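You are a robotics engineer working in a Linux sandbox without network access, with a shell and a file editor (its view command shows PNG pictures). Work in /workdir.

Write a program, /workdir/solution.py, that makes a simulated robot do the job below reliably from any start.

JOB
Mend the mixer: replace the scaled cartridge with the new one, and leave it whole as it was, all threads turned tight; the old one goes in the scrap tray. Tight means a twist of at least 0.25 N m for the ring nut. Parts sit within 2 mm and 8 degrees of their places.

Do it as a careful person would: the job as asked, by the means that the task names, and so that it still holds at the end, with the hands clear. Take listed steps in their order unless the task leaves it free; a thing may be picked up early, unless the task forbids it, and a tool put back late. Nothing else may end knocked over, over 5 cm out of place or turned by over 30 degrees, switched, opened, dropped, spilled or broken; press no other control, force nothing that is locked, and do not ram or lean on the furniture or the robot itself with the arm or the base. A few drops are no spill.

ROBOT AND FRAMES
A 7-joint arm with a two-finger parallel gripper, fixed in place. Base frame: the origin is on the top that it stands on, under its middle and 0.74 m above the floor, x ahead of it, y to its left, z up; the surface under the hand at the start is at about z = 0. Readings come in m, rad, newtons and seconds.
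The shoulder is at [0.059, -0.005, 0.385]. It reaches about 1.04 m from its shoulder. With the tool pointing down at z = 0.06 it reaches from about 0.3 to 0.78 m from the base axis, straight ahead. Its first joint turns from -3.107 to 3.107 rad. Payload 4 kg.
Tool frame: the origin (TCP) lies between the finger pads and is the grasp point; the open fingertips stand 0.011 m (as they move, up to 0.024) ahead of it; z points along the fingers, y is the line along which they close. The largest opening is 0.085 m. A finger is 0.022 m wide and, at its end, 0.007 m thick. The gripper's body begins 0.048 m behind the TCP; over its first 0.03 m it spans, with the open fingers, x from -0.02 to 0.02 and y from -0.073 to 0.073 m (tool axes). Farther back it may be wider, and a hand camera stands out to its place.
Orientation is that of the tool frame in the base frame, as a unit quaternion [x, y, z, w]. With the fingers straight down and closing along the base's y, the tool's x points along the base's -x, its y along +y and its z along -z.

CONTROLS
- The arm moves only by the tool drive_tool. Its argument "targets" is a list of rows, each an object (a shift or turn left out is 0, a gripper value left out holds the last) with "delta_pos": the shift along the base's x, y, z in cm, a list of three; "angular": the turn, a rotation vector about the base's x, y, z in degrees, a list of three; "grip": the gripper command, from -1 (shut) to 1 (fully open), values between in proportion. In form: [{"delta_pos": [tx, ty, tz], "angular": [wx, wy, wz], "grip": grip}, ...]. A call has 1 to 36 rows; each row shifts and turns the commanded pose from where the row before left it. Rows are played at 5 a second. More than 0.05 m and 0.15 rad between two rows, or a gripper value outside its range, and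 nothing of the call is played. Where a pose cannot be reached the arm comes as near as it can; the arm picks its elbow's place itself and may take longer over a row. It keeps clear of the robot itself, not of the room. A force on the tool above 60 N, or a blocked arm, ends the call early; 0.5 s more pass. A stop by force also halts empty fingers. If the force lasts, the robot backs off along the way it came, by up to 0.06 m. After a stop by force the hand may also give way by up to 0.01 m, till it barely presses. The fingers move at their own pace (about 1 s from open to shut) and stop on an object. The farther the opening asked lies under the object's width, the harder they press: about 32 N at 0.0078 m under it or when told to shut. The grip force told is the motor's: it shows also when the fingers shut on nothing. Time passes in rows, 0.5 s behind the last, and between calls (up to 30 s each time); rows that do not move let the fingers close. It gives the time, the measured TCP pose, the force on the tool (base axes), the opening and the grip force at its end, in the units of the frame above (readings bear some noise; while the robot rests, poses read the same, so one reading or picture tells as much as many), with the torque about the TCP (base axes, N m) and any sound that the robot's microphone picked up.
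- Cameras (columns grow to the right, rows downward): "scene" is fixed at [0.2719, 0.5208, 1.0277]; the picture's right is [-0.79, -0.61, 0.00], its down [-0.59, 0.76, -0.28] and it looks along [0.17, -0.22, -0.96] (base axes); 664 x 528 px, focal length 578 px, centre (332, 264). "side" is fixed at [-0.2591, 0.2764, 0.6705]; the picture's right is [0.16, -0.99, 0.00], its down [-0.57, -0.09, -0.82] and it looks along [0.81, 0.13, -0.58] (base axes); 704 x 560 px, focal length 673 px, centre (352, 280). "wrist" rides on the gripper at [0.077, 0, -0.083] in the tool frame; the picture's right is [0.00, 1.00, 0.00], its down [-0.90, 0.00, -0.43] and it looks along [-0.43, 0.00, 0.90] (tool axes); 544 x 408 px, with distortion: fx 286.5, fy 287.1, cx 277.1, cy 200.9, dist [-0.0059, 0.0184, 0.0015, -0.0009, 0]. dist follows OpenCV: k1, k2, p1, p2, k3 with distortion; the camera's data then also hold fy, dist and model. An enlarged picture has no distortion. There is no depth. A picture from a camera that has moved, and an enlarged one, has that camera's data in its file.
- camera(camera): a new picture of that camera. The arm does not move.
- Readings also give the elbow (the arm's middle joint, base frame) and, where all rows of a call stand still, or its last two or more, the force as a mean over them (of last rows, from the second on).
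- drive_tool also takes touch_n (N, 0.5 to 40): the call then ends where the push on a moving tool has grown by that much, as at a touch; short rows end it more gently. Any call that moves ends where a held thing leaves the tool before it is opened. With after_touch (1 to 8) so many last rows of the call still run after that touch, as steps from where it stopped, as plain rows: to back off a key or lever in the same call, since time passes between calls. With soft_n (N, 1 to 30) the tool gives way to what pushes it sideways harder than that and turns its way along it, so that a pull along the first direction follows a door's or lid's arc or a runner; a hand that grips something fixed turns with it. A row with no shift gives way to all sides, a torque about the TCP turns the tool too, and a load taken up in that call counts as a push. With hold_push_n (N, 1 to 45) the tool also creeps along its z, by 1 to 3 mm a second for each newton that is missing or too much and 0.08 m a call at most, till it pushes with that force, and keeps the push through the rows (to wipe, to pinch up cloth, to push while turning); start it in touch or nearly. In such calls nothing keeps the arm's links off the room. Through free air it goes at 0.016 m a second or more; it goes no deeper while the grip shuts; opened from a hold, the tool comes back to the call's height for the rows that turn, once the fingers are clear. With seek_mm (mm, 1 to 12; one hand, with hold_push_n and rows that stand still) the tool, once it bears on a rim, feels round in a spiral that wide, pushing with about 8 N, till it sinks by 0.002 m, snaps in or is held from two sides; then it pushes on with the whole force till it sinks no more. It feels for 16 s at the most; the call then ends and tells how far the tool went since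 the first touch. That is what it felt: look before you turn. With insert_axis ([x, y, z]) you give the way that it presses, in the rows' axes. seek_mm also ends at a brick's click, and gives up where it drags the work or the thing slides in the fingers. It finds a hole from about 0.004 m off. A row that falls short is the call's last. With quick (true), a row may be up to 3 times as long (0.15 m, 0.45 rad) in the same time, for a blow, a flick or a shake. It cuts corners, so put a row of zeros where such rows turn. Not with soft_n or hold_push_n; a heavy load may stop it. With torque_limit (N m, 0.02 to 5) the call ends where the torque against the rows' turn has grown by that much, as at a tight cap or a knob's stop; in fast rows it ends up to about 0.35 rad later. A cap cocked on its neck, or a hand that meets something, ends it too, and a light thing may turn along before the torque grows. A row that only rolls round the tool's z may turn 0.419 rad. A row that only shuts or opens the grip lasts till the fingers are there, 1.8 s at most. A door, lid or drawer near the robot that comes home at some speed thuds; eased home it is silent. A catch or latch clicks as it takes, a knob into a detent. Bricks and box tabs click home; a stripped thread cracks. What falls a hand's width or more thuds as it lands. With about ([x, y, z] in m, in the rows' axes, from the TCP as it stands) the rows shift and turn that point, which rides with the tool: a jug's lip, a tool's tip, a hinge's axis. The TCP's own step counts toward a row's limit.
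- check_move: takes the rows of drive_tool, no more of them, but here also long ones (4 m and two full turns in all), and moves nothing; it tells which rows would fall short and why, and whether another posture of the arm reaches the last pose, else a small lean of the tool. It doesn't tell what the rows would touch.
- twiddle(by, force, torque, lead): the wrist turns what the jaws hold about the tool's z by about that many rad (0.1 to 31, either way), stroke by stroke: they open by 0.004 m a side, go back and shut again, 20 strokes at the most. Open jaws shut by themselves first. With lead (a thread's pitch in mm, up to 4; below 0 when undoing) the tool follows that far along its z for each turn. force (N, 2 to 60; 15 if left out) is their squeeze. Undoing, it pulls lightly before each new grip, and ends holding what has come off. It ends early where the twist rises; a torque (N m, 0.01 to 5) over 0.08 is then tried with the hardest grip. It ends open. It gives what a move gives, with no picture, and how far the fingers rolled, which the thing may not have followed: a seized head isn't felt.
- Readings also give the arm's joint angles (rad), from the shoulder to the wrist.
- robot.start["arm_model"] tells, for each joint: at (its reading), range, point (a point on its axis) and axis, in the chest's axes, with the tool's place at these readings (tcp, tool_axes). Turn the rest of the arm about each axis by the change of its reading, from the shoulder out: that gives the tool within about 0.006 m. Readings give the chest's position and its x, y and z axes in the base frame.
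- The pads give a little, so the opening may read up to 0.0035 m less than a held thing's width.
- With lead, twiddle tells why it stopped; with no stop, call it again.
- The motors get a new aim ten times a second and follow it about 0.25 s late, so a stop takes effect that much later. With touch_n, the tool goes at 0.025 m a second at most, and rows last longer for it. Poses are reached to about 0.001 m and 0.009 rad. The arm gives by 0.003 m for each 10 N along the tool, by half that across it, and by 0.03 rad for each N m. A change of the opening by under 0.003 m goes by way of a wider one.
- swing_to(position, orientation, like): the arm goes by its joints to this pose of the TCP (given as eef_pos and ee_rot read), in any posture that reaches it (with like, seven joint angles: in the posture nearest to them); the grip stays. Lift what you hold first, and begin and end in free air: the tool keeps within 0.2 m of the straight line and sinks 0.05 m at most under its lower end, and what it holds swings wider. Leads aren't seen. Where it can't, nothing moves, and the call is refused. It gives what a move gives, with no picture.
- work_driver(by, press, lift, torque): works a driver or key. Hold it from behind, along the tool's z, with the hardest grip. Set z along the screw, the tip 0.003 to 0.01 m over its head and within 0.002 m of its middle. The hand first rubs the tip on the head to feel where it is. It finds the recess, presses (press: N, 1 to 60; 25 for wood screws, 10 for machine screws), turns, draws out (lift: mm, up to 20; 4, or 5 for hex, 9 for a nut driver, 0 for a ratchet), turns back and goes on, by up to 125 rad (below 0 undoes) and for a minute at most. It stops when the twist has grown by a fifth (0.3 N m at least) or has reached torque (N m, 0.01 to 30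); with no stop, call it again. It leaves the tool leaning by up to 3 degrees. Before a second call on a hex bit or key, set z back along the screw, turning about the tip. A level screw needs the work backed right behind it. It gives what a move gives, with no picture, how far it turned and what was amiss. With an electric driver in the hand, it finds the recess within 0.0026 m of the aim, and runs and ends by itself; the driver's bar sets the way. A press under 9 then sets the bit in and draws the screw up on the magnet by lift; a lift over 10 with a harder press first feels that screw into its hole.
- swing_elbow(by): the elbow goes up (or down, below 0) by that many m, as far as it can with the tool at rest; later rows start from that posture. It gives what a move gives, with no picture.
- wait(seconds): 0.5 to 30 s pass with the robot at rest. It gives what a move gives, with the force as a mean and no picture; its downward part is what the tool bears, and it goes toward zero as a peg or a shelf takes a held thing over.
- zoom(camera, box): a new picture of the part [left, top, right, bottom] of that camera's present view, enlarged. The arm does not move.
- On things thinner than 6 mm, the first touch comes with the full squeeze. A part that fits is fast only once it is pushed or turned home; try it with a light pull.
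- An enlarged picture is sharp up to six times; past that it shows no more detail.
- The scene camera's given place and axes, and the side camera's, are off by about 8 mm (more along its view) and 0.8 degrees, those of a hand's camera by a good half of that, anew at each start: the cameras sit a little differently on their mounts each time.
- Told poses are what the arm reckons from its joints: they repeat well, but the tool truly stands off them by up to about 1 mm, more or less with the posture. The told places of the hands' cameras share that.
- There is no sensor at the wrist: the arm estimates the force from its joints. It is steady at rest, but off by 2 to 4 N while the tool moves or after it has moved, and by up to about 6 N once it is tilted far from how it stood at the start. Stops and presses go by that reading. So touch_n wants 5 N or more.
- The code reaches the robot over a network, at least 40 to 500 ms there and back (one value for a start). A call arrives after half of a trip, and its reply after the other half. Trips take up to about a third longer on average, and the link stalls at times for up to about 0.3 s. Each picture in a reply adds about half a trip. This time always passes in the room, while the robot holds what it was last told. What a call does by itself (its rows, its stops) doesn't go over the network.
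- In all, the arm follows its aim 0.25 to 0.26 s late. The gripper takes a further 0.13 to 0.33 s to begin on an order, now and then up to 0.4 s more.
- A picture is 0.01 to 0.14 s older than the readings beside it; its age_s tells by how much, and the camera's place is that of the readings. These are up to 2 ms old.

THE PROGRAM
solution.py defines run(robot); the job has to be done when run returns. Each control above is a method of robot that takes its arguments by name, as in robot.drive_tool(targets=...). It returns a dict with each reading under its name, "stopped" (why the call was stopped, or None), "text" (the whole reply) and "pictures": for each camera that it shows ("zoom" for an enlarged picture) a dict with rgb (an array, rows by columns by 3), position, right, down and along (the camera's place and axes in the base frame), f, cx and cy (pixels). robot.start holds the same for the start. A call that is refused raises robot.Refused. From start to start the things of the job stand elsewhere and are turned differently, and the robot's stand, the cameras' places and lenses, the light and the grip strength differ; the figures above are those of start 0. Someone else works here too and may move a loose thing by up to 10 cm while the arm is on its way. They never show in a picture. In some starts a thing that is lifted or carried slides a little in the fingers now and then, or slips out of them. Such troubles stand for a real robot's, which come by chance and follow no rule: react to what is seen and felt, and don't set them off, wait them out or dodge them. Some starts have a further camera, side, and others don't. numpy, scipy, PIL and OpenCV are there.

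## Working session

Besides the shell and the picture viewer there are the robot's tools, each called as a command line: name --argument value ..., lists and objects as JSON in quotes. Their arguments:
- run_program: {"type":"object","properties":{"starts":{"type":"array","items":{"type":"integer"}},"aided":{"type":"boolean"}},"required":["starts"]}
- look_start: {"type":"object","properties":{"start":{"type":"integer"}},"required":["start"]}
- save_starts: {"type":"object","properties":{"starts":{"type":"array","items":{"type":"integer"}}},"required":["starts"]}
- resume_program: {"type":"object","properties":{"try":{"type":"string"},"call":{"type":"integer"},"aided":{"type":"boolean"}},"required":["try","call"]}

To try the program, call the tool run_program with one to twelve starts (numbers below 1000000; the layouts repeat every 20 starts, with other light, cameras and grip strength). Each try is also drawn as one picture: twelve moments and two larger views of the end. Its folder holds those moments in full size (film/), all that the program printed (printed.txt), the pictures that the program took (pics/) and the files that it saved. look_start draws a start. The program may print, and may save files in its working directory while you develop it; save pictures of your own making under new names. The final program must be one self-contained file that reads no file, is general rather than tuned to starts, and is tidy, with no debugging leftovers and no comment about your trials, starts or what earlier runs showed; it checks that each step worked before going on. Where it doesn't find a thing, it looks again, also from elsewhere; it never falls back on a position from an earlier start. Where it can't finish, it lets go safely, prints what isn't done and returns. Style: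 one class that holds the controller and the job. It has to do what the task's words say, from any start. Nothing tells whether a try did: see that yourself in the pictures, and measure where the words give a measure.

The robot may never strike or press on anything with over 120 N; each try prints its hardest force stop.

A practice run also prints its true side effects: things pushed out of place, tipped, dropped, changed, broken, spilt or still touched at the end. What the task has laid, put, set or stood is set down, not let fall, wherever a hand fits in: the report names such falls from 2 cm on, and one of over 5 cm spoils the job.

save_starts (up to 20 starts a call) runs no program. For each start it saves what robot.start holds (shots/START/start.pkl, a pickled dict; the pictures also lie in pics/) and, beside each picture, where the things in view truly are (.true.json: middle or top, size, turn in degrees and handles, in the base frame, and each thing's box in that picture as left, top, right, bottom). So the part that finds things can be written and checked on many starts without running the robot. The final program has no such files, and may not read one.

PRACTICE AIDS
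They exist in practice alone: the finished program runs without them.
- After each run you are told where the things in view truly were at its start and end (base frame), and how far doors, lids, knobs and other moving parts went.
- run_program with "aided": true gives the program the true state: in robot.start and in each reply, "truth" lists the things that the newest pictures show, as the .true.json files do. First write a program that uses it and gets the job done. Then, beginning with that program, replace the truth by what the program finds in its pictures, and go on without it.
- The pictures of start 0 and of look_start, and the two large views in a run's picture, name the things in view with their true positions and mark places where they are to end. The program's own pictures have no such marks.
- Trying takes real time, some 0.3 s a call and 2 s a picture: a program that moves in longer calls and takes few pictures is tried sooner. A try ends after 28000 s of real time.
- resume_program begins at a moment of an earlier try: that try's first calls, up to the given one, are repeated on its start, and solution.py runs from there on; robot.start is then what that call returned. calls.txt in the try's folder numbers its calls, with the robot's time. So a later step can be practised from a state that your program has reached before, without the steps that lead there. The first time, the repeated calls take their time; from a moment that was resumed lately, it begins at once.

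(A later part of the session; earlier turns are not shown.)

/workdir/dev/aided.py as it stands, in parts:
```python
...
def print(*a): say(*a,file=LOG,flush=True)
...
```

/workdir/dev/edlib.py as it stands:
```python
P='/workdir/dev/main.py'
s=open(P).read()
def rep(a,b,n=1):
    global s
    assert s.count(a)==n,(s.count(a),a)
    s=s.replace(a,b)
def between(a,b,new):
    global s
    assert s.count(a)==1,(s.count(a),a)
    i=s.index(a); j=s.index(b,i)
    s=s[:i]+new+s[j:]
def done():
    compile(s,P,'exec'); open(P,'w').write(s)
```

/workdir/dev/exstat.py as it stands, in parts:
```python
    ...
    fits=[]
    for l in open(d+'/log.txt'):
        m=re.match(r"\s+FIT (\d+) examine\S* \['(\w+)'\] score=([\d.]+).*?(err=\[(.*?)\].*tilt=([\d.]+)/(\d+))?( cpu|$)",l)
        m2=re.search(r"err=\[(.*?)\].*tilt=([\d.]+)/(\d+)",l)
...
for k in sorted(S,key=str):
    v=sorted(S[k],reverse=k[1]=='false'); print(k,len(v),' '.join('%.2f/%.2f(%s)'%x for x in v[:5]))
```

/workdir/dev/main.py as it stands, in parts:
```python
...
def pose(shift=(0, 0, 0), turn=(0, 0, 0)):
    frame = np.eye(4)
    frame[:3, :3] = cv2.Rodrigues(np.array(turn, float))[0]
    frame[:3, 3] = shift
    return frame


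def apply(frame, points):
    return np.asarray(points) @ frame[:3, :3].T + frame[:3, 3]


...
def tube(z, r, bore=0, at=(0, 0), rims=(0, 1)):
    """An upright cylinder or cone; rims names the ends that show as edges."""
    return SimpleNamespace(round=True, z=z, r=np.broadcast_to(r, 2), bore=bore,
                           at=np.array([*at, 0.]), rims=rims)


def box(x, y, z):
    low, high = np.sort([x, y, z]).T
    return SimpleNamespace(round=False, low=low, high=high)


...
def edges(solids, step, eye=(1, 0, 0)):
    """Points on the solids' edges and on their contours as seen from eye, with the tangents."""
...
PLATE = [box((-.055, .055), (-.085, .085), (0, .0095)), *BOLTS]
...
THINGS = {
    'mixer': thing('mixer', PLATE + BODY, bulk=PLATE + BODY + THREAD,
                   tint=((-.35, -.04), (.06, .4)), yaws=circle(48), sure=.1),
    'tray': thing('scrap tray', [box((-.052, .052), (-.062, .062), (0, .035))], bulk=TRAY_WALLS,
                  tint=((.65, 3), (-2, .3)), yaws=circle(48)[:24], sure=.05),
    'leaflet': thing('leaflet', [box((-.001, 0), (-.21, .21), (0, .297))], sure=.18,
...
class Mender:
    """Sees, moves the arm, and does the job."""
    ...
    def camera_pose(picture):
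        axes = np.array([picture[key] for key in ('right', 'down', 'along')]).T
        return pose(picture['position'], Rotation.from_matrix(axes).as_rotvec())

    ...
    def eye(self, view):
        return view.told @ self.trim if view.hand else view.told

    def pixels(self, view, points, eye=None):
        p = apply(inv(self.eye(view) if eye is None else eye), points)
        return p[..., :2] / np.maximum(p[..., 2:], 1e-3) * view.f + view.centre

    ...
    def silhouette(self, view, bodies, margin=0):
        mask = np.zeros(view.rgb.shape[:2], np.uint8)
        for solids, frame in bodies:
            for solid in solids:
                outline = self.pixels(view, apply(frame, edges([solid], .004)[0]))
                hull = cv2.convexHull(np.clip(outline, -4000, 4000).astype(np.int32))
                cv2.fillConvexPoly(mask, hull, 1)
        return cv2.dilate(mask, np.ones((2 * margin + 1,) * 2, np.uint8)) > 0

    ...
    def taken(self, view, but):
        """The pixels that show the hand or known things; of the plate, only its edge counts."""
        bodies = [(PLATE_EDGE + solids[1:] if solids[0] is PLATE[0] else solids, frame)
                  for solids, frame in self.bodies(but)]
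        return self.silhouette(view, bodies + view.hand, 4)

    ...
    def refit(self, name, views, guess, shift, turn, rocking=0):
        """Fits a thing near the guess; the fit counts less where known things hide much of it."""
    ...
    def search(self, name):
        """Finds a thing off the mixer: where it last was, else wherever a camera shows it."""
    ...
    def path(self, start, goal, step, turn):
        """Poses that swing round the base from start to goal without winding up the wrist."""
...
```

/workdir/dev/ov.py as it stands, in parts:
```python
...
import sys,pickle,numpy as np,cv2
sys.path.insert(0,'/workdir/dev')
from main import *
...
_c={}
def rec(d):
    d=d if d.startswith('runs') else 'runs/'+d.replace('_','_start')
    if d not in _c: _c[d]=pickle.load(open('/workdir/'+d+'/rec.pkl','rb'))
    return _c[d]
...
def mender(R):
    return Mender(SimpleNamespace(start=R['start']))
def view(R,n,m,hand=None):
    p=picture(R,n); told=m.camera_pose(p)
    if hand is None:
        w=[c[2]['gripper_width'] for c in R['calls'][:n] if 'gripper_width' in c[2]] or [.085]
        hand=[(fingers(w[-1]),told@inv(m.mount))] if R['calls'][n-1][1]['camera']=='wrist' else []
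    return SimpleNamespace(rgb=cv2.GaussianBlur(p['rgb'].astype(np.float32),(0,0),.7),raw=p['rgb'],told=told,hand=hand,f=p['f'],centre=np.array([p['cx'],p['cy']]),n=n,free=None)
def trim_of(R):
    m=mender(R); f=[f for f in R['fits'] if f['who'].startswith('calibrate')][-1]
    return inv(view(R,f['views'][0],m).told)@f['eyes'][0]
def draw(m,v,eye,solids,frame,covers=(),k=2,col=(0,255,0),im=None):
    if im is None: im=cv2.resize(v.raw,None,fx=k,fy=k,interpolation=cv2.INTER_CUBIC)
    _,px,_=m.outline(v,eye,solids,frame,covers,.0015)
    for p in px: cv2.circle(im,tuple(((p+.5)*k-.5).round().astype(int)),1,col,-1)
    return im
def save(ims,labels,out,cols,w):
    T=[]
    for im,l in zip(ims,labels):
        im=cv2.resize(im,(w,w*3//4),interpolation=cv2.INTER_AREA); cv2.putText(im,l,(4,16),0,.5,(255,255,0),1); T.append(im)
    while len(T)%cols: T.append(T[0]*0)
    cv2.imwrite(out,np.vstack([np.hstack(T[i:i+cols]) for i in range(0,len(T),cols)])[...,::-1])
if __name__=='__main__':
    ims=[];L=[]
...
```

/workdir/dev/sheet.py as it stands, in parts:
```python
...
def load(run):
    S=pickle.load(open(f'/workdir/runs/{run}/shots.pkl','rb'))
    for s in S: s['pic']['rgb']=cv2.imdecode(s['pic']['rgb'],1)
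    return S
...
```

View /workdir/pics/o.png

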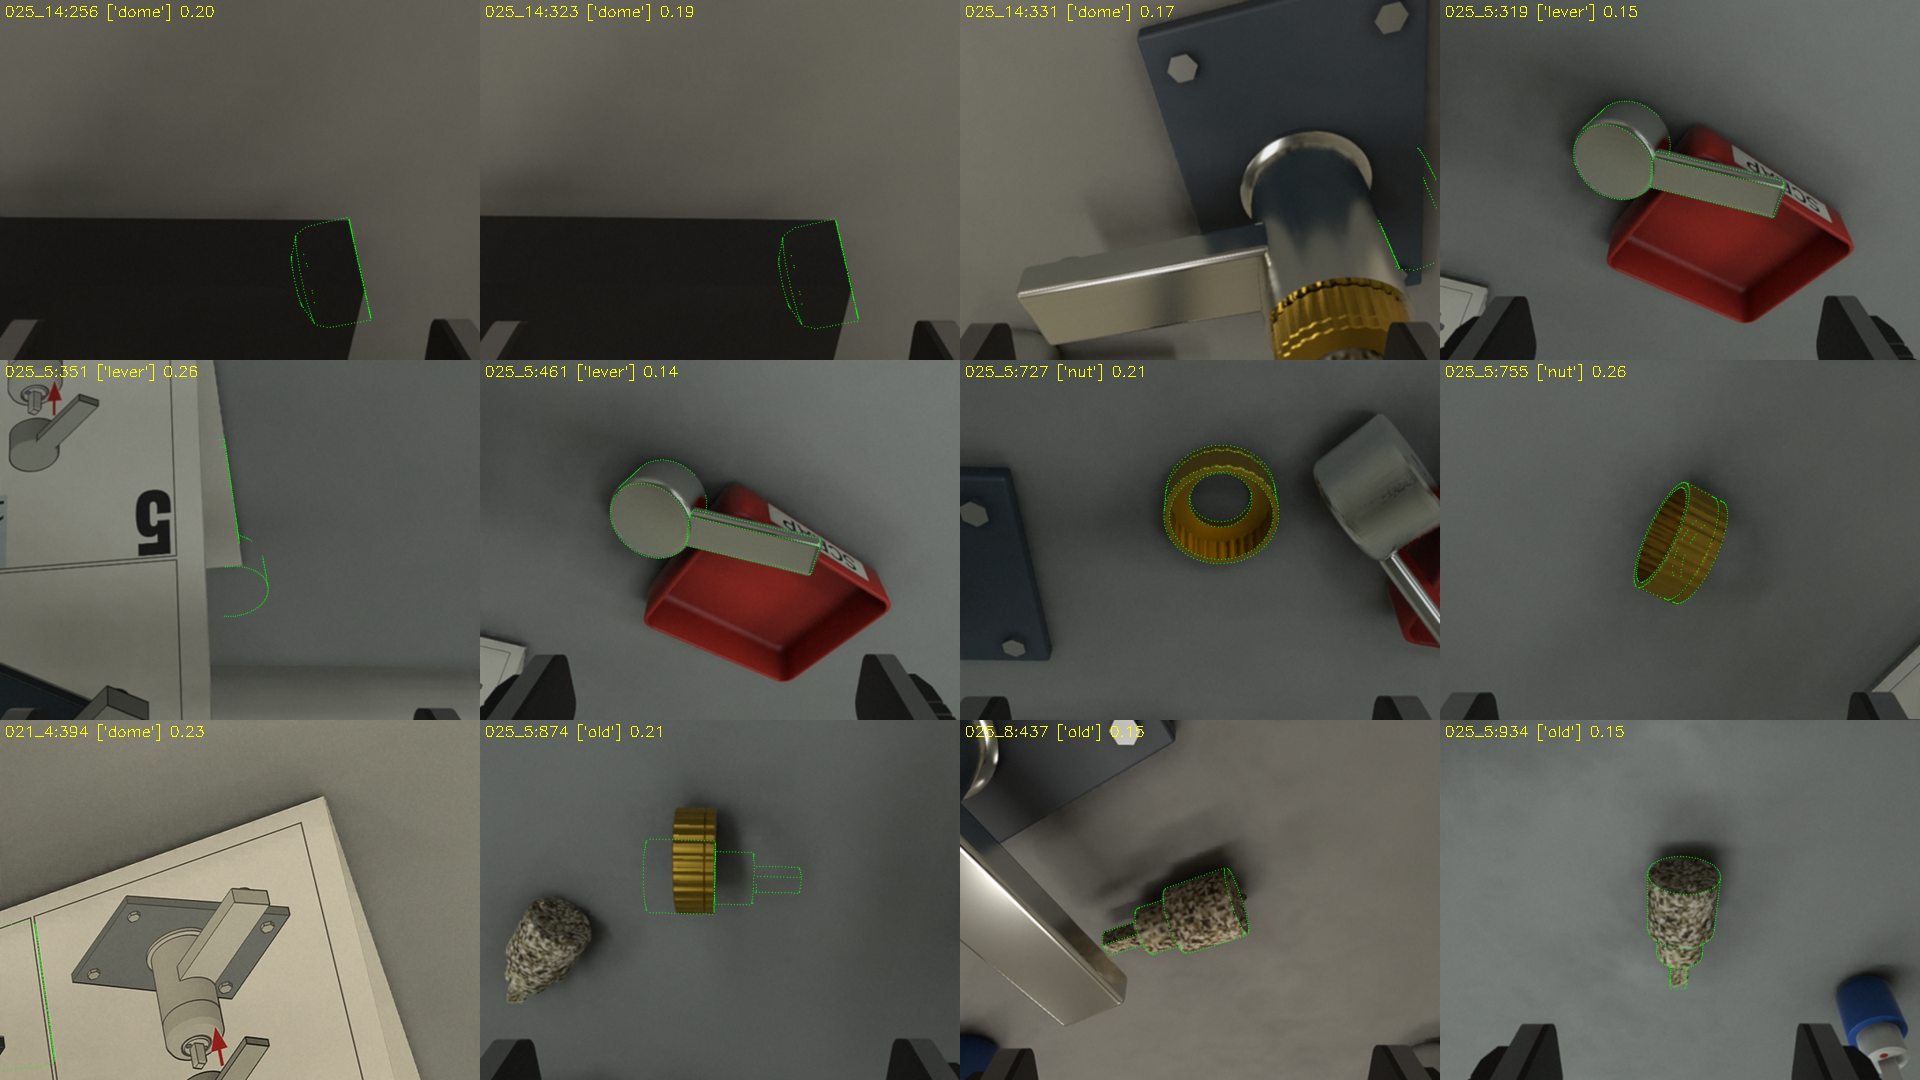

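```bash
cd /workdir && cat > dev/t_two.py <<'E'
import sys,re,collections
sys.path.insert(0,'/workdir/dev')
from ov import *
import ov
from multiprocessing import Pool
def one(d):
    R=rec(d); m=mender(R); out=[]
    try: m.trim=trim_of(R)
    except Exception: return []
    lines=[l for l in open('/workdir/'+d+'/log.txt') if l.lstrip().startswith('FIT')]
    assert len(lines)==len(R['fits'])
    G=collections.defaultdict(list)
    for l,f in zip(lines,R['fits']):
        if f['who'].startswith('examine') and len(f['views'])==2:
            e=re.search(r"err=\[(.*?)\].*tilt=([\d.]+)/(\d+)",l)
            if e: G[tuple(f['views'])].append((f,np.linalg.norm(np.array(e[1].split(),float)),abs(float(e[2])-float(e[3])),int(e[3])))
    for vs,L in G.items():
        name=L[0][0]['name'][0]; item=THINGS[name]
        V=[view(R,n,m,h) for n,h in zip(vs,L[0][0]['hand'])]
        covers=L[0][0]['covers']
        m.bodies=lambda but=None:[(PLATE+s[len(PLATE):] if len(s)>6 and not s[0].round and s[1].round else s,f) for s,f in covers]
        for v in V: v.free=1-m.taken(v,name).astype(np.float32)
        for kind in ('true','false'):
            C=[x for x in L if ((x[1]<8 and x[2]<20) if kind=='true' else not(x[1]<12 and x[2]<30))]
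            if kind=='false' and any(x[1]<8 and x[2]<20 for x in L): kind='rival'
            best=None
            for f,e,dt,tilt in sorted(C,key=lambda x:-x[0]['score'])[:3]:
                per=[m.refit(name,[v],f['pose'],.0004,.005).score for v in V]
                pooled=m.refit(name,V,f['pose'],.0002,.003).score
                if best is None or min(per)>min(best[0]): best=(per,pooled,tilt)
            if best: out.append((name,kind,round(best[2]/90)*90 if kind=='true' else '',min(best[0]),best[1],d.split('/')[-1].replace('start','')+':'+str(vs[0])))
    ov._c.clear()
    return out
if __name__=='__main__':
    with Pool(4) as p: O=sum(p.map(one,sys.argv[1:],1),[])
    S=collections.defaultdict(list)
    for o in O: S[o[:3]].append(o[3:])
    for k in sorted(S,key=str):
        v=sorted(S[k],reverse=k[1]!='true'); print(k,len(v),' '.join('%.2f/%.2f(%s)'%x for x in v[:5]))
E
nproc; OMP_NUM_THREADS=1 python dev/t_two.py runs/025_start* runs/028_start* runs/024_start* runs/021_start* 2>&1 | tail -40
```

```text
2
('dome', 'false', '') 18 0.08/0.09(021_4:353) 0.07/0.06(025_10:325) 0.06/0.06(025_7:199) 0.05/0.05(021_4:328) 0.05/0.07(021_4:316)
('dome', 'rival', '') 22 0.08/0.09(021_2:219) 0.08/0.08(021_4:229) 0.08/0.09(025_9:160) 0.07/0.07(021_2:301) 0.07/0.07(025_5:563)
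('dome', 'true', 0) 8 0.05/0.06(025_10:304) 0.05/0.06(025_10:440) 0.05/0.06(025_8:250) 0.07/0.07(025_8:231) 0.07/0.06(025_14:215)
('dome', 'true', 180) 10 0.03/0.05(025_14:369) 0.04/0.05(025_14:256) 0.04/0.05(025_14:323) 0.04/0.05(025_5:563) 0.05/0.05(021_1:180)
('dome', 'true', 90) 7 0.05/0.06(021_2:331) 0.05/0.08(025_5:606) 0.06/0.06(021_1:210) 0.06/0.07(021_1:289) 0.07/0.07(025_9:187)
('lever', 'false', '') 29 0.10/0.09(024_44:178) 0.09/0.09(024_44:70) 0.08/0.06(024_44:130) 0.06/0.11(024_49:395) 0.06/0.06(024_49:370)
('lever', 'rival', '') 39 0.13/0.13(028_57:278) 0.11/0.10(025_7:118) 0.11/0.10(025_7:144) 0.09/0.09(025_5:212) 0.08/0.07(025_5:259)
('lever', 'true', 0) 24 0.04/0.04(025_5:319) 0.04/0.04(024_49:462) 0.04/0.07(025_9:119) 0.04/0.04(025_5:389) 0.04/0.04(025_5:461)
('lever', 'true', 180) 5 0.01/0.03(025_5:233) 0.02/0.09(025_14:126) 0.04/0.03(025_10:173) 0.05/0.04(025_10:192) 0.06/0.06(025_8:106)
('lever', 'true', 90) 10 0.03/0.03(025_8:198) 0.03/0.04(025_8:180) 0.03/0.04(025_8:189) 0.04/0.04(021_2:121) 0.06/0.07(025_10:226)
('new', 'rival', '') 14 0.09/0.09(025_7:49) 0.06/0.07(025_8:41) 0.06/0.07(024_45:46) 0.05/0.06(025_5:39) 0.05/0.07(028_61:149)
('new', 'true', 0) 4 0.06/0.06(025_5:39) 0.06/0.06(025_9:42) 0.15/0.15(024_45:46) 0.16/0.05(028_61:149)
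('new', 'true', 90) 10 0.00/0.06(025_5:58) 0.03/0.04(021_4:44) 0.03/0.05(025_5:124) 0.04/0.04(021_1:42) 0.07/0.08(025_14:40)
('nut', 'false', '') 1 0.06/0.06(025_5:727)
('nut', 'rival', '') 25 0.12/0.12(025_7:284) 0.10/0.08(025_14:464) 0.09/0.07(021_1:388) 0.08/0.08(024_49:195) 0.08/0.08(025_10:593)
('nut', 'true', 0) 10 0.05/0.05(025_8:329) 0.05/0.05(021_1:450) 0.05/0.05(021_4:551) 0.06/0.05(021_2:507) 0.06/0.05(028_67:117)
('nut', 'true', 180) 10 0.04/0.05(025_5:705) 0.06/0.06(024_49:195) 0.06/0.06(025_10:593) 0.06/0.06(021_1:388) 0.06/0.06(021_1:470)
('nut', 'true', 90) 7 0.01/0.03(025_5:785) 0.01/0.03(025_5:755) 0.07/0.10(021_4:506) 0.07/0.04(021_1:414) 0.07/0.06(021_1:497)
('old', 'false', '') 10 0.08/0.08(025_5:842) 0.07/0.07(025_5:889) 0.06/0.05(025_5:874) 0.06/0.06(025_5:862) 0.06/0.07(025_5:846)
('old', 'rival', '') 7 0.09/0.09(025_5:934) 0.08/0.08(025_8:394) 0.07/0.08(025_8:446) 0.07/0.08(025_8:455) 0.07/0.07(025_5:897)
('old', 'true', 90) 7 0.06/0.07(025_8:455) 0.06/0.07(025_8:446) 0.06/0.07(025_5:897) 0.06/0.07(025_8:437) 0.06/0.07(025_5:934)
```

```bash
cd /workdir && sed -i "s/^        covers=L\[0\]\[0\]\['covers'\]/        covers=L[0][0]['covers']; m.trim=inv(V[0].told)@L[0][0]['eyes'][0]/; /try: m.trim=trim_of/d; /except Exception: return/d; s/Pool(4)/Pool(2)/" dev/t_two.py && sed -i "s/f\['who'\].startswith('calibrate')\]\[-1\]/f['who'].startswith(('calibrate','triangulate'))][-1]/" dev/ov.py && OMP_NUM_THREADS=1 python dev/t_two.py runs/025_start* runs/028_start* runs/024_start* runs/021_start* 2>&1 | tail -40
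```

```text
('dome', 'false', '') 18 0.26/0.24(021_4:394) 0.18/0.23(021_4:328) 0.13/0.14(021_4:316) 0.12/0.12(025_7:199) 0.09/0.14(021_4:368)
('dome', 'rival', '') 22 0.15/0.15(025_9:160) 0.14/0.14(025_5:563) 0.14/0.14(021_4:229) 0.13/0.13(021_1:258) 0.13/0.15(021_2:219)
('dome', 'true', 0) 8 0.26/0.27(025_8:231) 0.28/0.26(025_8:250) 0.29/0.30(025_7:205) 0.29/0.30(028_64:246) 0.30/0.29(025_10:304)
('dome', 'true', 180) 10 0.04/0.13(025_14:323) 0.04/0.13(025_14:256) 0.05/0.13(025_14:369) 0.17/0.18(021_1:180) 0.20/0.20(025_5:563)
('dome', 'true', 90) 7 0.16/0.20(021_1:289) 0.19/0.20(021_2:255) 0.20/0.23(025_9:187) 0.20/0.21(025_5:606) 0.20/0.22(021_2:331)
('lever', 'false', '') 29 0.12/0.12(025_5:418) 0.11/0.12(025_5:483) 0.10/0.10(024_44:150) 0.10/0.15(024_49:391) 0.10/0.13(024_44:178)
('lever', 'rival', '') 39 0.19/0.21(025_9:119) 0.16/0.17(025_9:91) 0.16/0.17(025_10:192) 0.16/0.17(025_10:173) 0.16/0.17(025_5:284)
('lever', 'true', 0) 24 0.14/0.17(025_5:389) 0.14/0.17(025_5:319) 0.15/0.17(025_5:461) 0.18/0.20(021_2:150) 0.18/0.20(021_1:111)
('lever', 'true', 180) 5 0.05/0.17(025_14:126) 0.09/0.17(025_5:233) 0.20/0.20(025_8:106) 0.24/0.27(025_10:173) 0.24/0.27(025_10:192)
('lever', 'true', 90) 10 0.15/0.18(025_8:198) 0.15/0.18(025_8:180) 0.16/0.19(025_8:189) 0.17/0.18(025_14:156) 0.17/0.19(025_10:226)
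('new', 'rival', '') 14 0.15/0.16(025_5:124) 0.15/0.16(021_4:71) 0.15/0.16(025_5:99) 0.14/0.15(025_14:40) 0.14/0.15(025_7:49)
('new', 'true', 0) 4 0.29/0.30(025_5:39) 0.30/0.26(025_9:42) 0.30/0.32(028_61:149) 0.32/0.31(024_45:46)
('new', 'true', 90) 10 0.06/0.17(025_5:58) 0.14/0.17(021_4:44) 0.22/0.22(021_1:42) 0.24/0.26(025_14:40) 0.25/0.25(025_8:41)
('nut', 'false', '') 1 0.21/0.21(025_5:727)
('nut', 'rival', '') 25 0.15/0.15(024_49:195) 0.15/0.15(021_4:480) 0.15/0.15(021_2:425) 0.14/0.15(025_7:284) 0.14/0.15(021_1:388)
('nut', 'true', 0) 10 0.18/0.18(021_2:524) 0.18/0.19(021_2:541) 0.19/0.19(021_2:507) 0.26/0.25(024_53:195) 0.26/0.26(025_8:329)
('nut', 'true', 180) 10 0.17/0.18(025_5:705) 0.19/0.20(025_14:464) 0.20/0.20(025_9:282) 0.20/0.22(025_7:284) 0.21/0.21(021_1:388)
('nut', 'true', 90) 7 0.04/0.15(025_5:785) 0.04/0.15(025_5:755) 0.23/0.26(021_1:497) 0.24/0.27(024_49:224) 0.27/0.27(021_1:414)
('old', 'false', '') 10 0.10/0.11(025_5:842) 0.10/0.13(025_5:874) 0.09/0.09(025_5:862) 0.09/0.10(025_5:889) 0.09/0.11(025_5:846)
('old', 'rival', '') 7 0.11/0.12(025_8:368) 0.11/0.11(025_8:394) 0.11/0.11(025_8:455) 0.10/0.11(025_8:446) 0.10/0.10(025_5:934)
('old', 'true', 90) 7 0.12/0.14(025_8:437) 0.14/0.15(025_5:934) 0.15/0.17(025_5:897) 0.15/0.17(025_8:446) 0.15/0.18(025_8:455)
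```

```bash
cd /workdir && cat > dev/two.py <<'E'
import sys
sys.path.insert(0,'/workdir/dev')
from ov import *
ims=[];L=[]
for a in sys.argv[1:]:
    d,n=a.split(':'); n=int(n); R=rec(d); m=mender(R)
    f=max((f for f in R['fits'] if len(f['views'])==2 and f['views'][0]==n),key=lambda f:f['score'])
    for k,e,h in zip(f['views'],f['eyes'],f['hand']):
        v=view(R,k,m,h); ims.append(draw(m,v,e,f['solids'],f['pose'],f['covers'])); L.append(f"{d}:{k} {f['name']} {f['score']:.2f}")
save(ims,L,'/workdir/pics/o.png',4,440)
E
OMP_NUM_THREADS=1 python dev/two.py 025_14:126 025_5:233 025_5:755 025_5:58 025_14:256 025_5:727
```

```text
(no output)
```

View /workdir/pics/o.png

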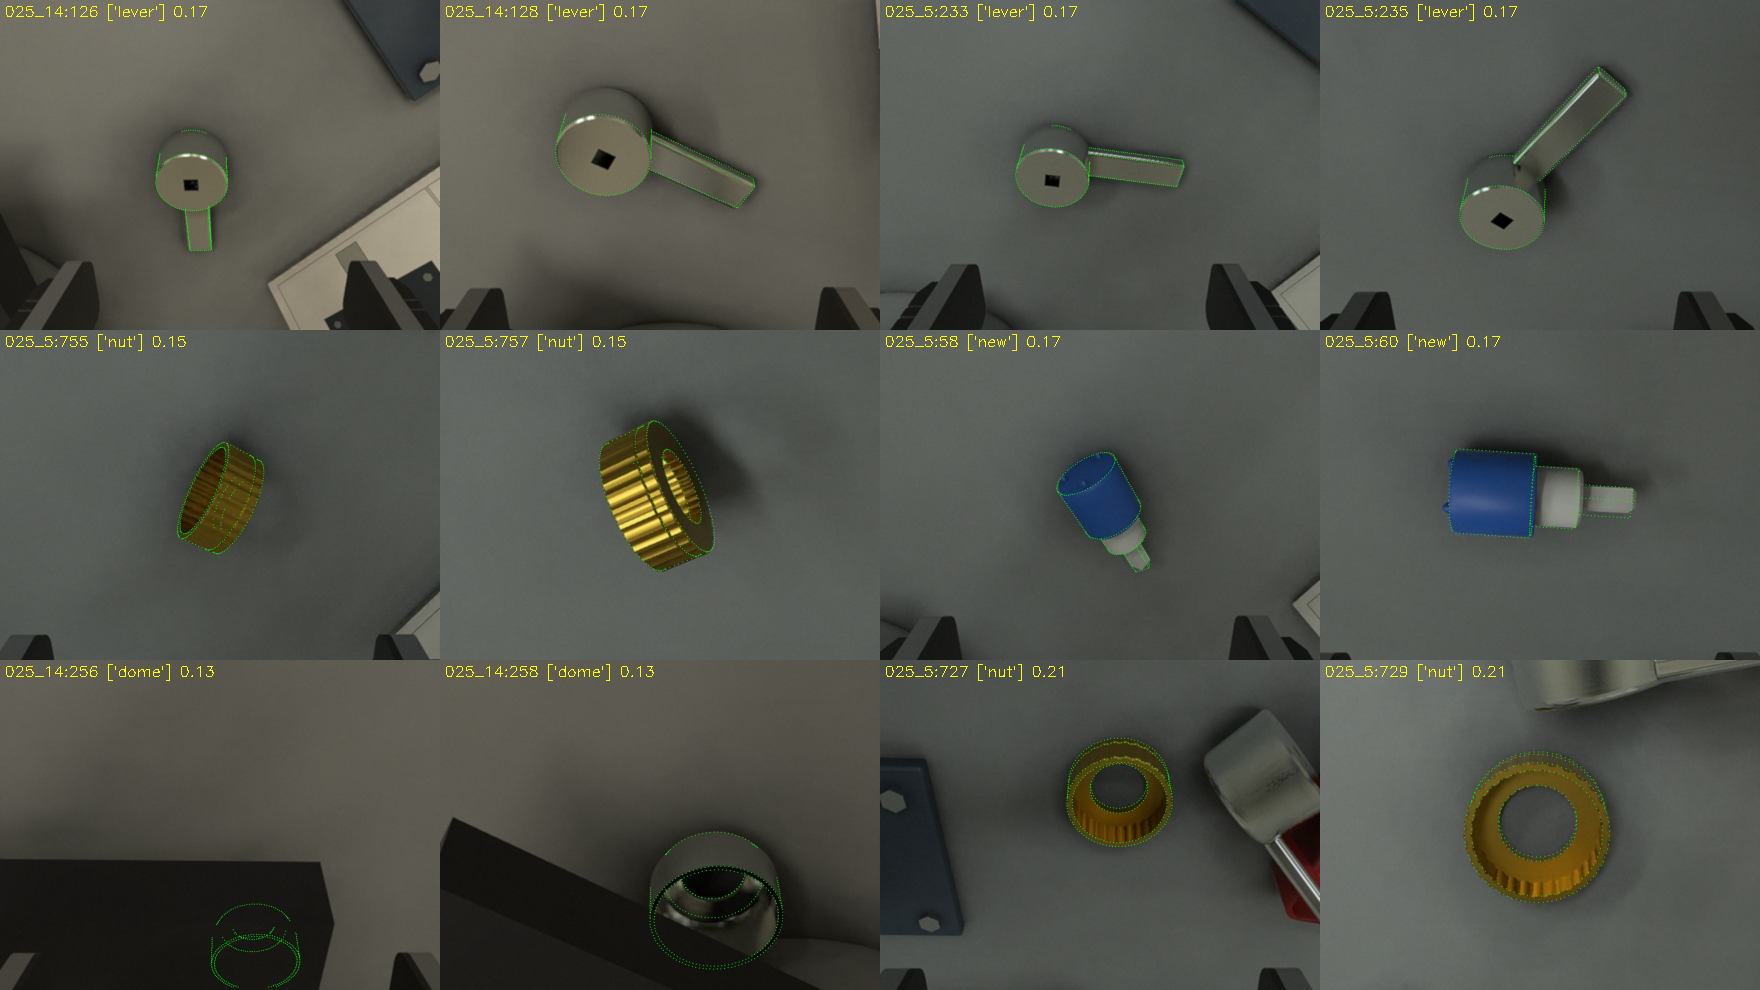

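```bash
cd /workdir && sed -i "s/f\['pose'\],.0004,.005)/f['pose'],.001,.01)/" dev/t_two.py && OMP_NUM_THREADS=1 python dev/t_two.py runs/025_start* runs/028_start* runs/024_start* runs/021_start* 2>&1 | tail -40
```

```text
('dome', 'false', '') 18 0.26/0.24(021_4:394) 0.18/0.23(021_4:328) 0.13/0.14(021_4:316) 0.12/0.12(025_7:199) 0.09/0.12(025_10:325)
('dome', 'rival', '') 22 0.15/0.15(025_9:160) 0.14/0.14(025_5:563) 0.14/0.13(021_2:301) 0.14/0.14(021_4:229) 0.13/0.13(021_1:258)
('dome', 'true', 0) 8 0.26/0.27(025_8:231) 0.29/0.26(025_8:250) 0.29/0.30(025_7:205) 0.30/0.30(028_64:246) 0.30/0.29(025_10:304)
('dome', 'true', 180) 10 0.04/0.13(025_14:256) 0.04/0.12(025_14:323) 0.05/0.13(025_14:369) 0.17/0.18(021_1:180) 0.20/0.20(025_5:563)
('dome', 'true', 90) 7 0.16/0.20(021_1:289) 0.19/0.20(021_2:255) 0.20/0.23(025_9:187) 0.20/0.21(025_5:606) 0.21/0.22(021_2:331)
('lever', 'false', '') 29 0.12/0.12(025_5:418) 0.11/0.12(025_5:483) 0.10/0.10(024_44:150) 0.10/0.15(024_49:391) 0.10/0.13(025_5:347)
('lever', 'rival', '') 39 0.20/0.21(025_9:119) 0.16/0.17(025_10:192) 0.16/0.17(025_9:91) 0.16/0.16(024_49:430) 0.16/0.17(025_10:173)
('lever', 'true', 0) 24 0.14/0.17(025_5:389) 0.15/0.17(025_5:319) 0.15/0.17(025_5:461) 0.18/0.20(021_2:150) 0.18/0.20(021_1:111)
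('lever', 'true', 180) 5 0.05/0.17(025_14:126) 0.09/0.17(025_5:233) 0.20/0.19(025_8:106) 0.24/0.27(025_10:173) 0.24/0.27(025_10:192)
('lever', 'true', 90) 10 0.16/0.18(025_8:198) 0.16/0.18(025_8:180) 0.16/0.18(025_8:189) 0.17/0.18(025_14:156) 0.17/0.19(025_10:226)
('new', 'rival', '') 14 0.15/0.16(025_5:124) 0.15/0.16(021_4:71) 0.15/0.16(025_5:99) 0.14/0.15(025_14:40) 0.14/0.15(025_7:49)
('new', 'true', 0) 4 0.29/0.30(025_5:39) 0.30/0.26(025_9:42) 0.30/0.32(028_61:149) 0.32/0.31(024_45:46)
('new', 'true', 90) 10 0.06/0.16(025_5:58) 0.14/0.17(021_4:44) 0.22/0.22(021_1:42) 0.24/0.26(025_14:40) 0.25/0.25(025_8:41)
('nut', 'false', '') 1 0.21/0.20(025_5:727)
('nut', 'rival', '') 25 0.15/0.15(024_49:195) 0.15/0.15(021_4:480) 0.15/0.15(021_2:425) 0.14/0.15(025_7:284) 0.14/0.15(021_1:388)
('nut', 'true', 0) 10 0.18/0.19(021_2:541) 0.18/0.18(021_2:524) 0.19/0.19(021_2:507) 0.26/0.25(024_53:195) 0.26/0.23(025_8:329)
('nut', 'true', 180) 10 0.17/0.18(025_5:705) 0.19/0.20(025_14:464) 0.20/0.22(025_7:284) 0.21/0.20(025_9:282) 0.21/0.21(021_1:388)
('nut', 'true', 90) 7 0.04/0.15(025_5:785) 0.04/0.15(025_5:755) 0.23/0.26(021_1:497) 0.24/0.23(024_49:224) 0.27/0.27(021_1:414)
('old', 'false', '') 10 0.10/0.11(025_5:842) 0.10/0.13(025_5:874) 0.10/0.09(025_5:862) 0.09/0.11(025_5:846) 0.09/0.10(025_5:889)
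('old', 'rival', '') 7 0.12/0.12(025_8:368) 0.11/0.11(025_8:394) 0.11/0.11(025_8:455) 0.10/0.11(025_8:446) 0.10/0.10(025_5:934)
('old', 'true', 90) 7 0.13/0.14(025_8:437) 0.14/0.15(025_5:934) 0.15/0.17(025_5:897) 0.15/0.18(025_8:455) 0.15/0.17(025_8:446)
```

```bash
cd /workdir && cat > /tmp/a.py <<'E'
import sys
sys.path.insert(0,'/workdir/dev')
from ov import *
for a in sys.argv[1:]:
    d,n=a.split(':'); n=int(n); R=rec(d); m=mender(R)
    f=max((f for f in R['fits'] if len(f['views'])==2 and f['views'][0]==n),key=lambda f:f['score'])
    for k,e,h in zip(f['views'],f['eyes'],f['hand']):
        v=view(R,k,m,h); m.trim=inv(v.told)@e
        print(a,k,[(len(s),round(m.silhouette(v,[(s,fr)],4).mean(),2)) for s,fr in f['covers']+h], [round(x['score'],2) for x in R['fits'] if x['views']==[k]])
E
OMP_NUM_THREADS=1 python /tmp/a.py 025_14:126 025_5:233 025_5:755 025_5:58
```

```text
025_14:126 126 [(9, np.float64(0.05)), (3, np.float64(0.0)), (2, np.float64(0.0)), (6, np.float64(0.0)), (4, np.float64(0.0)), (6, np.float64(0.0)), (1, np.float64(0.14)), (5, np.float64(0.1))] [np.float64(0.12), np.float64(0.18), np.float64(0.12), np.float64(0.3), np.float64(0.16), np.float64(0.17), np.float64(0.11), np.float64(0.1), np.float64(0.12), np.float64(0.11), np.float64(0.1), np.float64(0.13), np.float64(0.22), np.float64(0.09), np.float64(0.08)]
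025_14:126 128 [(9, np.float64(0.0)), (3, np.float64(0.0)), (2, np.float64(0.0)), (6, np.float64(0.0)), (4, np.float64(0.0)), (6, np.float64(0.0)), (1, np.float64(0.64)), (5, np.float64(0.05))] [np.float64(0.06), np.float64(0.06), np.float64(0.06), np.float64(0.08), np.float64(0.06), np.float64(0.06), np.float64(0.04), np.float64(0.03), np.float64(0.03), np.float64(0.03), np.float64(0.03), np.float64(0.03), np.float64(0.05), np.float64(0.05), np.float64(0.04)]
025_5:233 233 [(9, np.float64(0.02)), (3, np.float64(0.0)), (2, np.float64(0.0)), (6, np.float64(0.0)), (4, np.float64(0.0)), (6, np.float64(0.0)), (1, np.float64(0.03)), (5, np.float64(0.11))] [np.float64(0.14), np.float64(0.12), np.float64(0.11), np.float64(0.24), np.float64(0.17), np.float64(0.11), np.float64(0.1), np.float64(0.12), np.float64(0.08), np.float64(0.11), np.float64(0.14), np.float64(0.06), np.float64(0.12), np.float64(0.09), np.float64(0.09)]
025_5:233 235 [(9, np.float64(0.0)), (3, np.float64(0.0)), (2, np.float64(0.0)), (6, np.float64(0.0)), (4, np.float64(0.0)), (6, np.float64(0.0)), (1, np.float64(0.64)), (5, np.float64(0.06))] [np.float64(0.07), np.float64(0.08), np.float64(0.08), np.float64(0.08), np.float64(0.08), np.float64(0.09), np.float64(0.08), np.float64(0.04), np.float64(0.05), np.float64(0.07), np.float64(0.07), np.float64(0.04), np.float64(0.06), np.float64(0.05), np.float64(0.06)]
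025_5:755 755 [(9, np.float64(0.0)), (6, np.float64(0.0)), (4, np.float64(0.0)), (6, np.float64(0.0)), (3, np.float64(0.0)), (1, np.float64(0.03)), (5, np.float64(0.04))] [np.float64(0.09), np.float64(0.26), np.float64(0.17), np.float64(0.11), np.float64(0.09)]
025_5:755 757 [(9, np.float64(0.0)), (6, np.float64(0.0)), (4, np.float64(0.0)), (6, np.float64(0.0)), (3, np.float64(0.0)), (1, np.float64(0.64)), (5, np.float64(0.0))] [np.float64(0.03), np.float64(0.05), np.float64(0.04), np.float64(0.04), np.float64(0.02)]
025_5:58 58 [(9, np.float64(0.0)), (3, np.float64(0.0)), (3, np.float64(0.0)), (2, np.float64(0.0)), (6, np.float64(0.0)), (4, np.float64(0.0)), (1, np.float64(0.01)), (5, np.float64(0.06))] [np.float64(0.07), np.float64(0.07), np.float64(0.06), np.float64(0.29), np.float64(0.15), np.float64(0.08)]
025_5:58 60 [(9, np.float64(0.0)), (3, np.float64(0.0)), (3, np.float64(0.0)), (2, np.float64(0.0)), (6, np.float64(0.0)), (4, np.float64(0.0)), (1, np.float64(0.64)), (5, np.float64(0.02))] [np.float64(0.04), np.float64(0.04), np.float64(0.04), np.float64(0.07), np.float64(0.09), np.float64(0.03)]
```

```bash
cd /workdir && python - <<'E'
import sys; sys.path.insert(0,'/workdir/dev')
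from edlib import *
rep("""                outline = self.pixels(view, apply(frame, edges([solid], .004)[0]))
                hull = cv2.convexHull(np.clip(outline, -4000, 4000).astype(np.int32))
                cv2.fillConvexPoly(mask, hull, 1)
""","""                points = apply(frame, edges([solid], .004)[0])
                points = points[apply(inv(self.eye(view)), points)[:, 2] > .025]
                if len(points):
                    hull = cv2.convexHull(self.pixels(view, points).astype(np.int32))
                    cv2.fillConvexPoly(mask, hull, 1)
""")
done()
E
OMP_NUM_THREADS=1 python dev/t_two.py runs/025_start* runs/028_start* runs/024_start* runs/021_start* 2>&1 | grep -v rival | cut -c1-150
cat > /tmp/b.py <<'E'
import sys,pickle
sys.path.insert(0,'/workdir/dev')
from ov import *
S=[box((-.15,.15),(-.1,.1),(.03,.055)),tube((0,.03),.1),tube((.055,.3),.046,at=(.06,0)),tube((.055,.9),.025,at=(-.1,0))]
ims=[];L=[]
for s,c in ((5,'side'),(3,'scene'),(5,'scene'),(14,'scene'),(1,'scene'),(9,'scene')):
    st=pickle.load(open(f'/workdir/shots/{s}/start.pkl','rb')); m=Mender(SimpleNamespace(start=st)); p=st['pictures'][c]
    v=SimpleNamespace(rgb=p['rgb'].astype(np.float32),raw=p['rgb'],told=m.camera_pose(p),hand=[],f=p['f'],centre=np.array([p['cx'],p['cy']]),free=None)
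    ims.append(draw(m,v,v.told,S,pose())); L.append(f'{s} {c} {np.round(p["position"],2)}')
save(ims,L,'/workdir/pics/o.png',3,660)
E
OMP_NUM_THREADS=1 python /tmp/b.py
```

```text
('dome', 'false', '') 18 0.26/0.24(021_4:394) 0.18/0.23(021_4:328) 0.13/0.14(021_4:316) 0.12/0.12(025_7:199) 0.09/0.12(025_10:325)
('dome', 'true', 0) 8 0.26/0.27(025_8:231) 0.29/0.26(025_8:250) 0.29/0.30(025_7:205) 0.30/0.30(028_64:246) 0.30/0.29(025_10:304)
('dome', 'true', 180) 10 0.04/0.13(025_14:256) 0.04/0.12(025_14:323) 0.05/0.13(025_14:369) 0.17/0.18(021_1:180) 0.20/0.20(025_5:563)
('dome', 'true', 90) 7 0.16/0.20(021_1:289) 0.19/0.20(021_2:255) 0.20/0.23(025_9:187) 0.20/0.21(025_5:606) 0.21/0.22(021_2:331)
('lever', 'false', '') 29 0.12/0.12(025_5:418) 0.11/0.12(025_5:483) 0.10/0.10(024_44:150) 0.10/0.15(024_49:391) 0.10/0.13(025_5:347)
('lever', 'true', 0) 24 0.14/0.17(025_5:389) 0.15/0.17(025_5:319) 0.15/0.17(025_5:461) 0.18/0.20(021_2:150) 0.18/0.20(021_1:111)
('lever', 'true', 180) 5 0.20/0.19(025_8:106) 0.23/0.26(025_14:126) 0.24/0.27(025_10:173) 0.24/0.27(025_10:192) 0.24/0.23(025_5:233)
('lever', 'true', 90) 10 0.16/0.18(025_8:198) 0.16/0.18(025_8:180) 0.16/0.18(025_8:189) 0.17/0.18(025_14:156) 0.17/0.19(025_10:226)
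('new', 'true', 0) 4 0.29/0.30(025_5:39) 0.30/0.26(025_9:42) 0.30/0.32(028_61:149) 0.32/0.31(024_45:46)
('new', 'true', 90) 10 0.14/0.17(021_4:44) 0.22/0.22(021_1:42) 0.24/0.26(025_14:40) 0.25/0.25(025_8:41) 0.25/0.27(021_4:71)
('nut', 'false', '') 1 0.21/0.20(025_5:727)
('nut', 'true', 0) 10 0.18/0.19(021_2:541) 0.18/0.18(021_2:524) 0.19/0.19(021_2:507) 0.26/0.25(024_53:195) 0.26/0.23(025_8:329)
('nut', 'true', 180) 10 0.17/0.18(025_5:705) 0.19/0.20(025_14:464) 0.20/0.22(025_7:284) 0.21/0.20(025_9:282) 0.21/0.21(021_1:388)
('nut', 'true', 90) 7 0.23/0.26(021_1:497) 0.24/0.23(024_49:224) 0.26/0.26(025_5:785) 0.26/0.26(025_5:755) 0.27/0.27(021_1:414)
('old', 'false', '') 10 0.10/0.11(025_5:842) 0.10/0.13(025_5:874) 0.10/0.09(025_5:862) 0.09/0.11(025_5:846) 0.09/0.10(025_5:889)
('old', 'true', 90) 7 0.13/0.14(025_8:437) 0.14/0.15(025_5:934) 0.15/0.17(025_5:897) 0.15/0.18(025_8:455) 0.15/0.17(025_8:446)
```

View /workdir/pics/o.png

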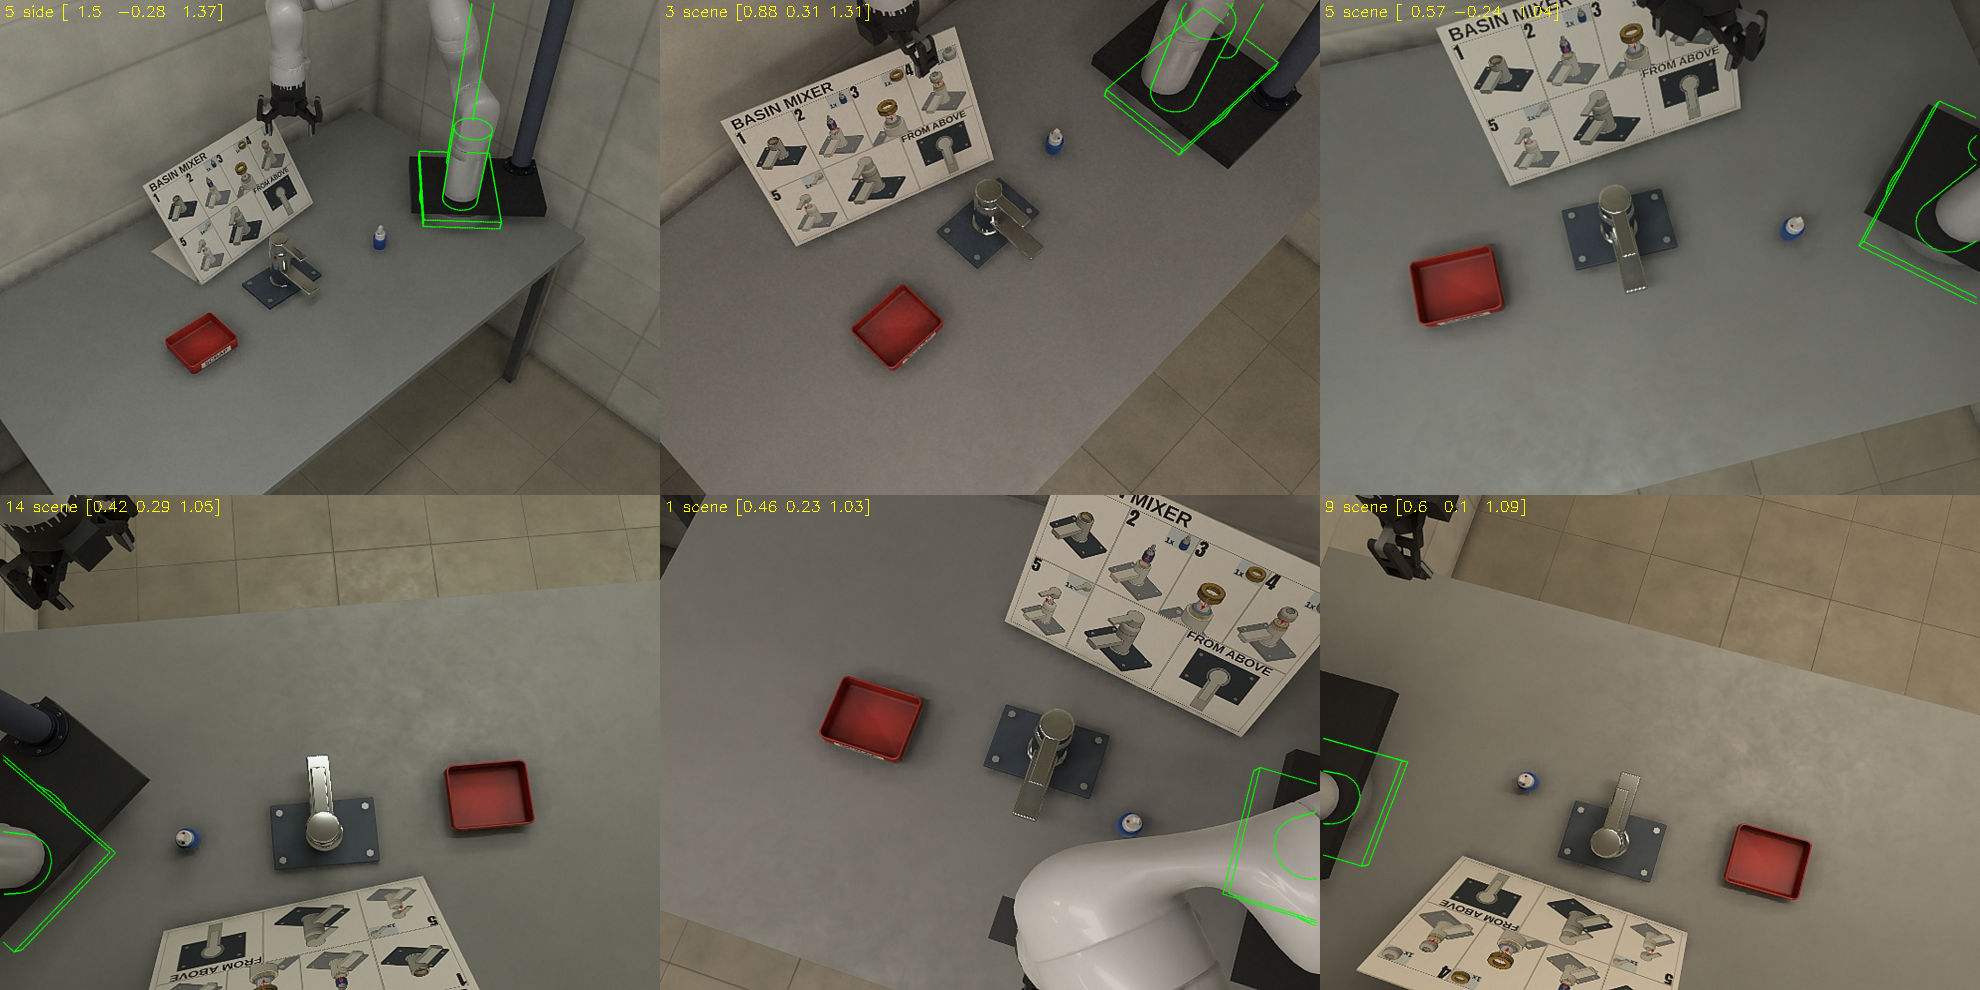

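```bash
cd /workdir && cat > /tmp/b.py <<'E'
import sys,pickle
sys.path.insert(0,'/workdir/dev')
from ov import *
from scipy.optimize import minimize
V=[]
for s in range(20):
    st=pickle.load(open(f'/workdir/shots/{s}/start.pkl','rb')); m=Mender(SimpleNamespace(start=st))
    for c in ('scene','side'):
        if c not in st['pictures']: continue
        p=st['pictures'][c]
        v=SimpleNamespace(rgb=p['rgb'].astype(np.float32),raw=p['rgb'],told=m.camera_pose(p),hand=[],f=p['f'],centre=np.array([p['cx'],p['cy']]),free=None,s=s,c=c)
        g=v.rgb.mean(2); v.dark=(g<.36*np.median(g)).astype(np.float32)*2-.7
        if m.silhouette(v,[([box((-.12,.12),(-.13,.2),(.06,.1))],pose())]).mean()>.01: V.append(v)
print(len(V))
def sil(v,q):
    c=np.array([[x,y,z] for x in q[:2] for y in q[2:4] for z in q[4:]]); 
    if (apply(inv(v.told),c)[:,2]<.05).any(): return np.zeros(v.dark.shape,bool)
    k=np.zeros(v.dark.shape,np.uint8); cv2.fillConvexPoly(k,cv2.convexHull((m.pixels(v,c)*16).astype(np.int32)),1,shift=4); return k>0
f=lambda q:-sum(v.dark[sil(v,q)].sum() for v in V)
r=minimize(f,[-.12,.12,-.13,.21,.06,.1],method='Powell',options=dict(xtol=.01,maxiter=6,direc=np.eye(6)*.02)); q=r.x; print(q.round(3))
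S=[box(q[:2],q[2:4],q[4:]),tube((0,q[4]),.11),tube((.1,.3),.046,at=(.06,0)),tube((.1,.9),.03,at=(-.04,.175))]
ims=[draw(m,v,v.told,S,pose()) for v in V[:12:2]]
save(ims,[f'{v.s} {v.c}' for v in V[:12:2]],'/workdir/pics/o.png',3,600)
E
OMP_NUM_THREADS=1 python /tmp/b.py
```

```text
38
[-0.091  0.12  -0.128  0.218  0.061  0.096]
```

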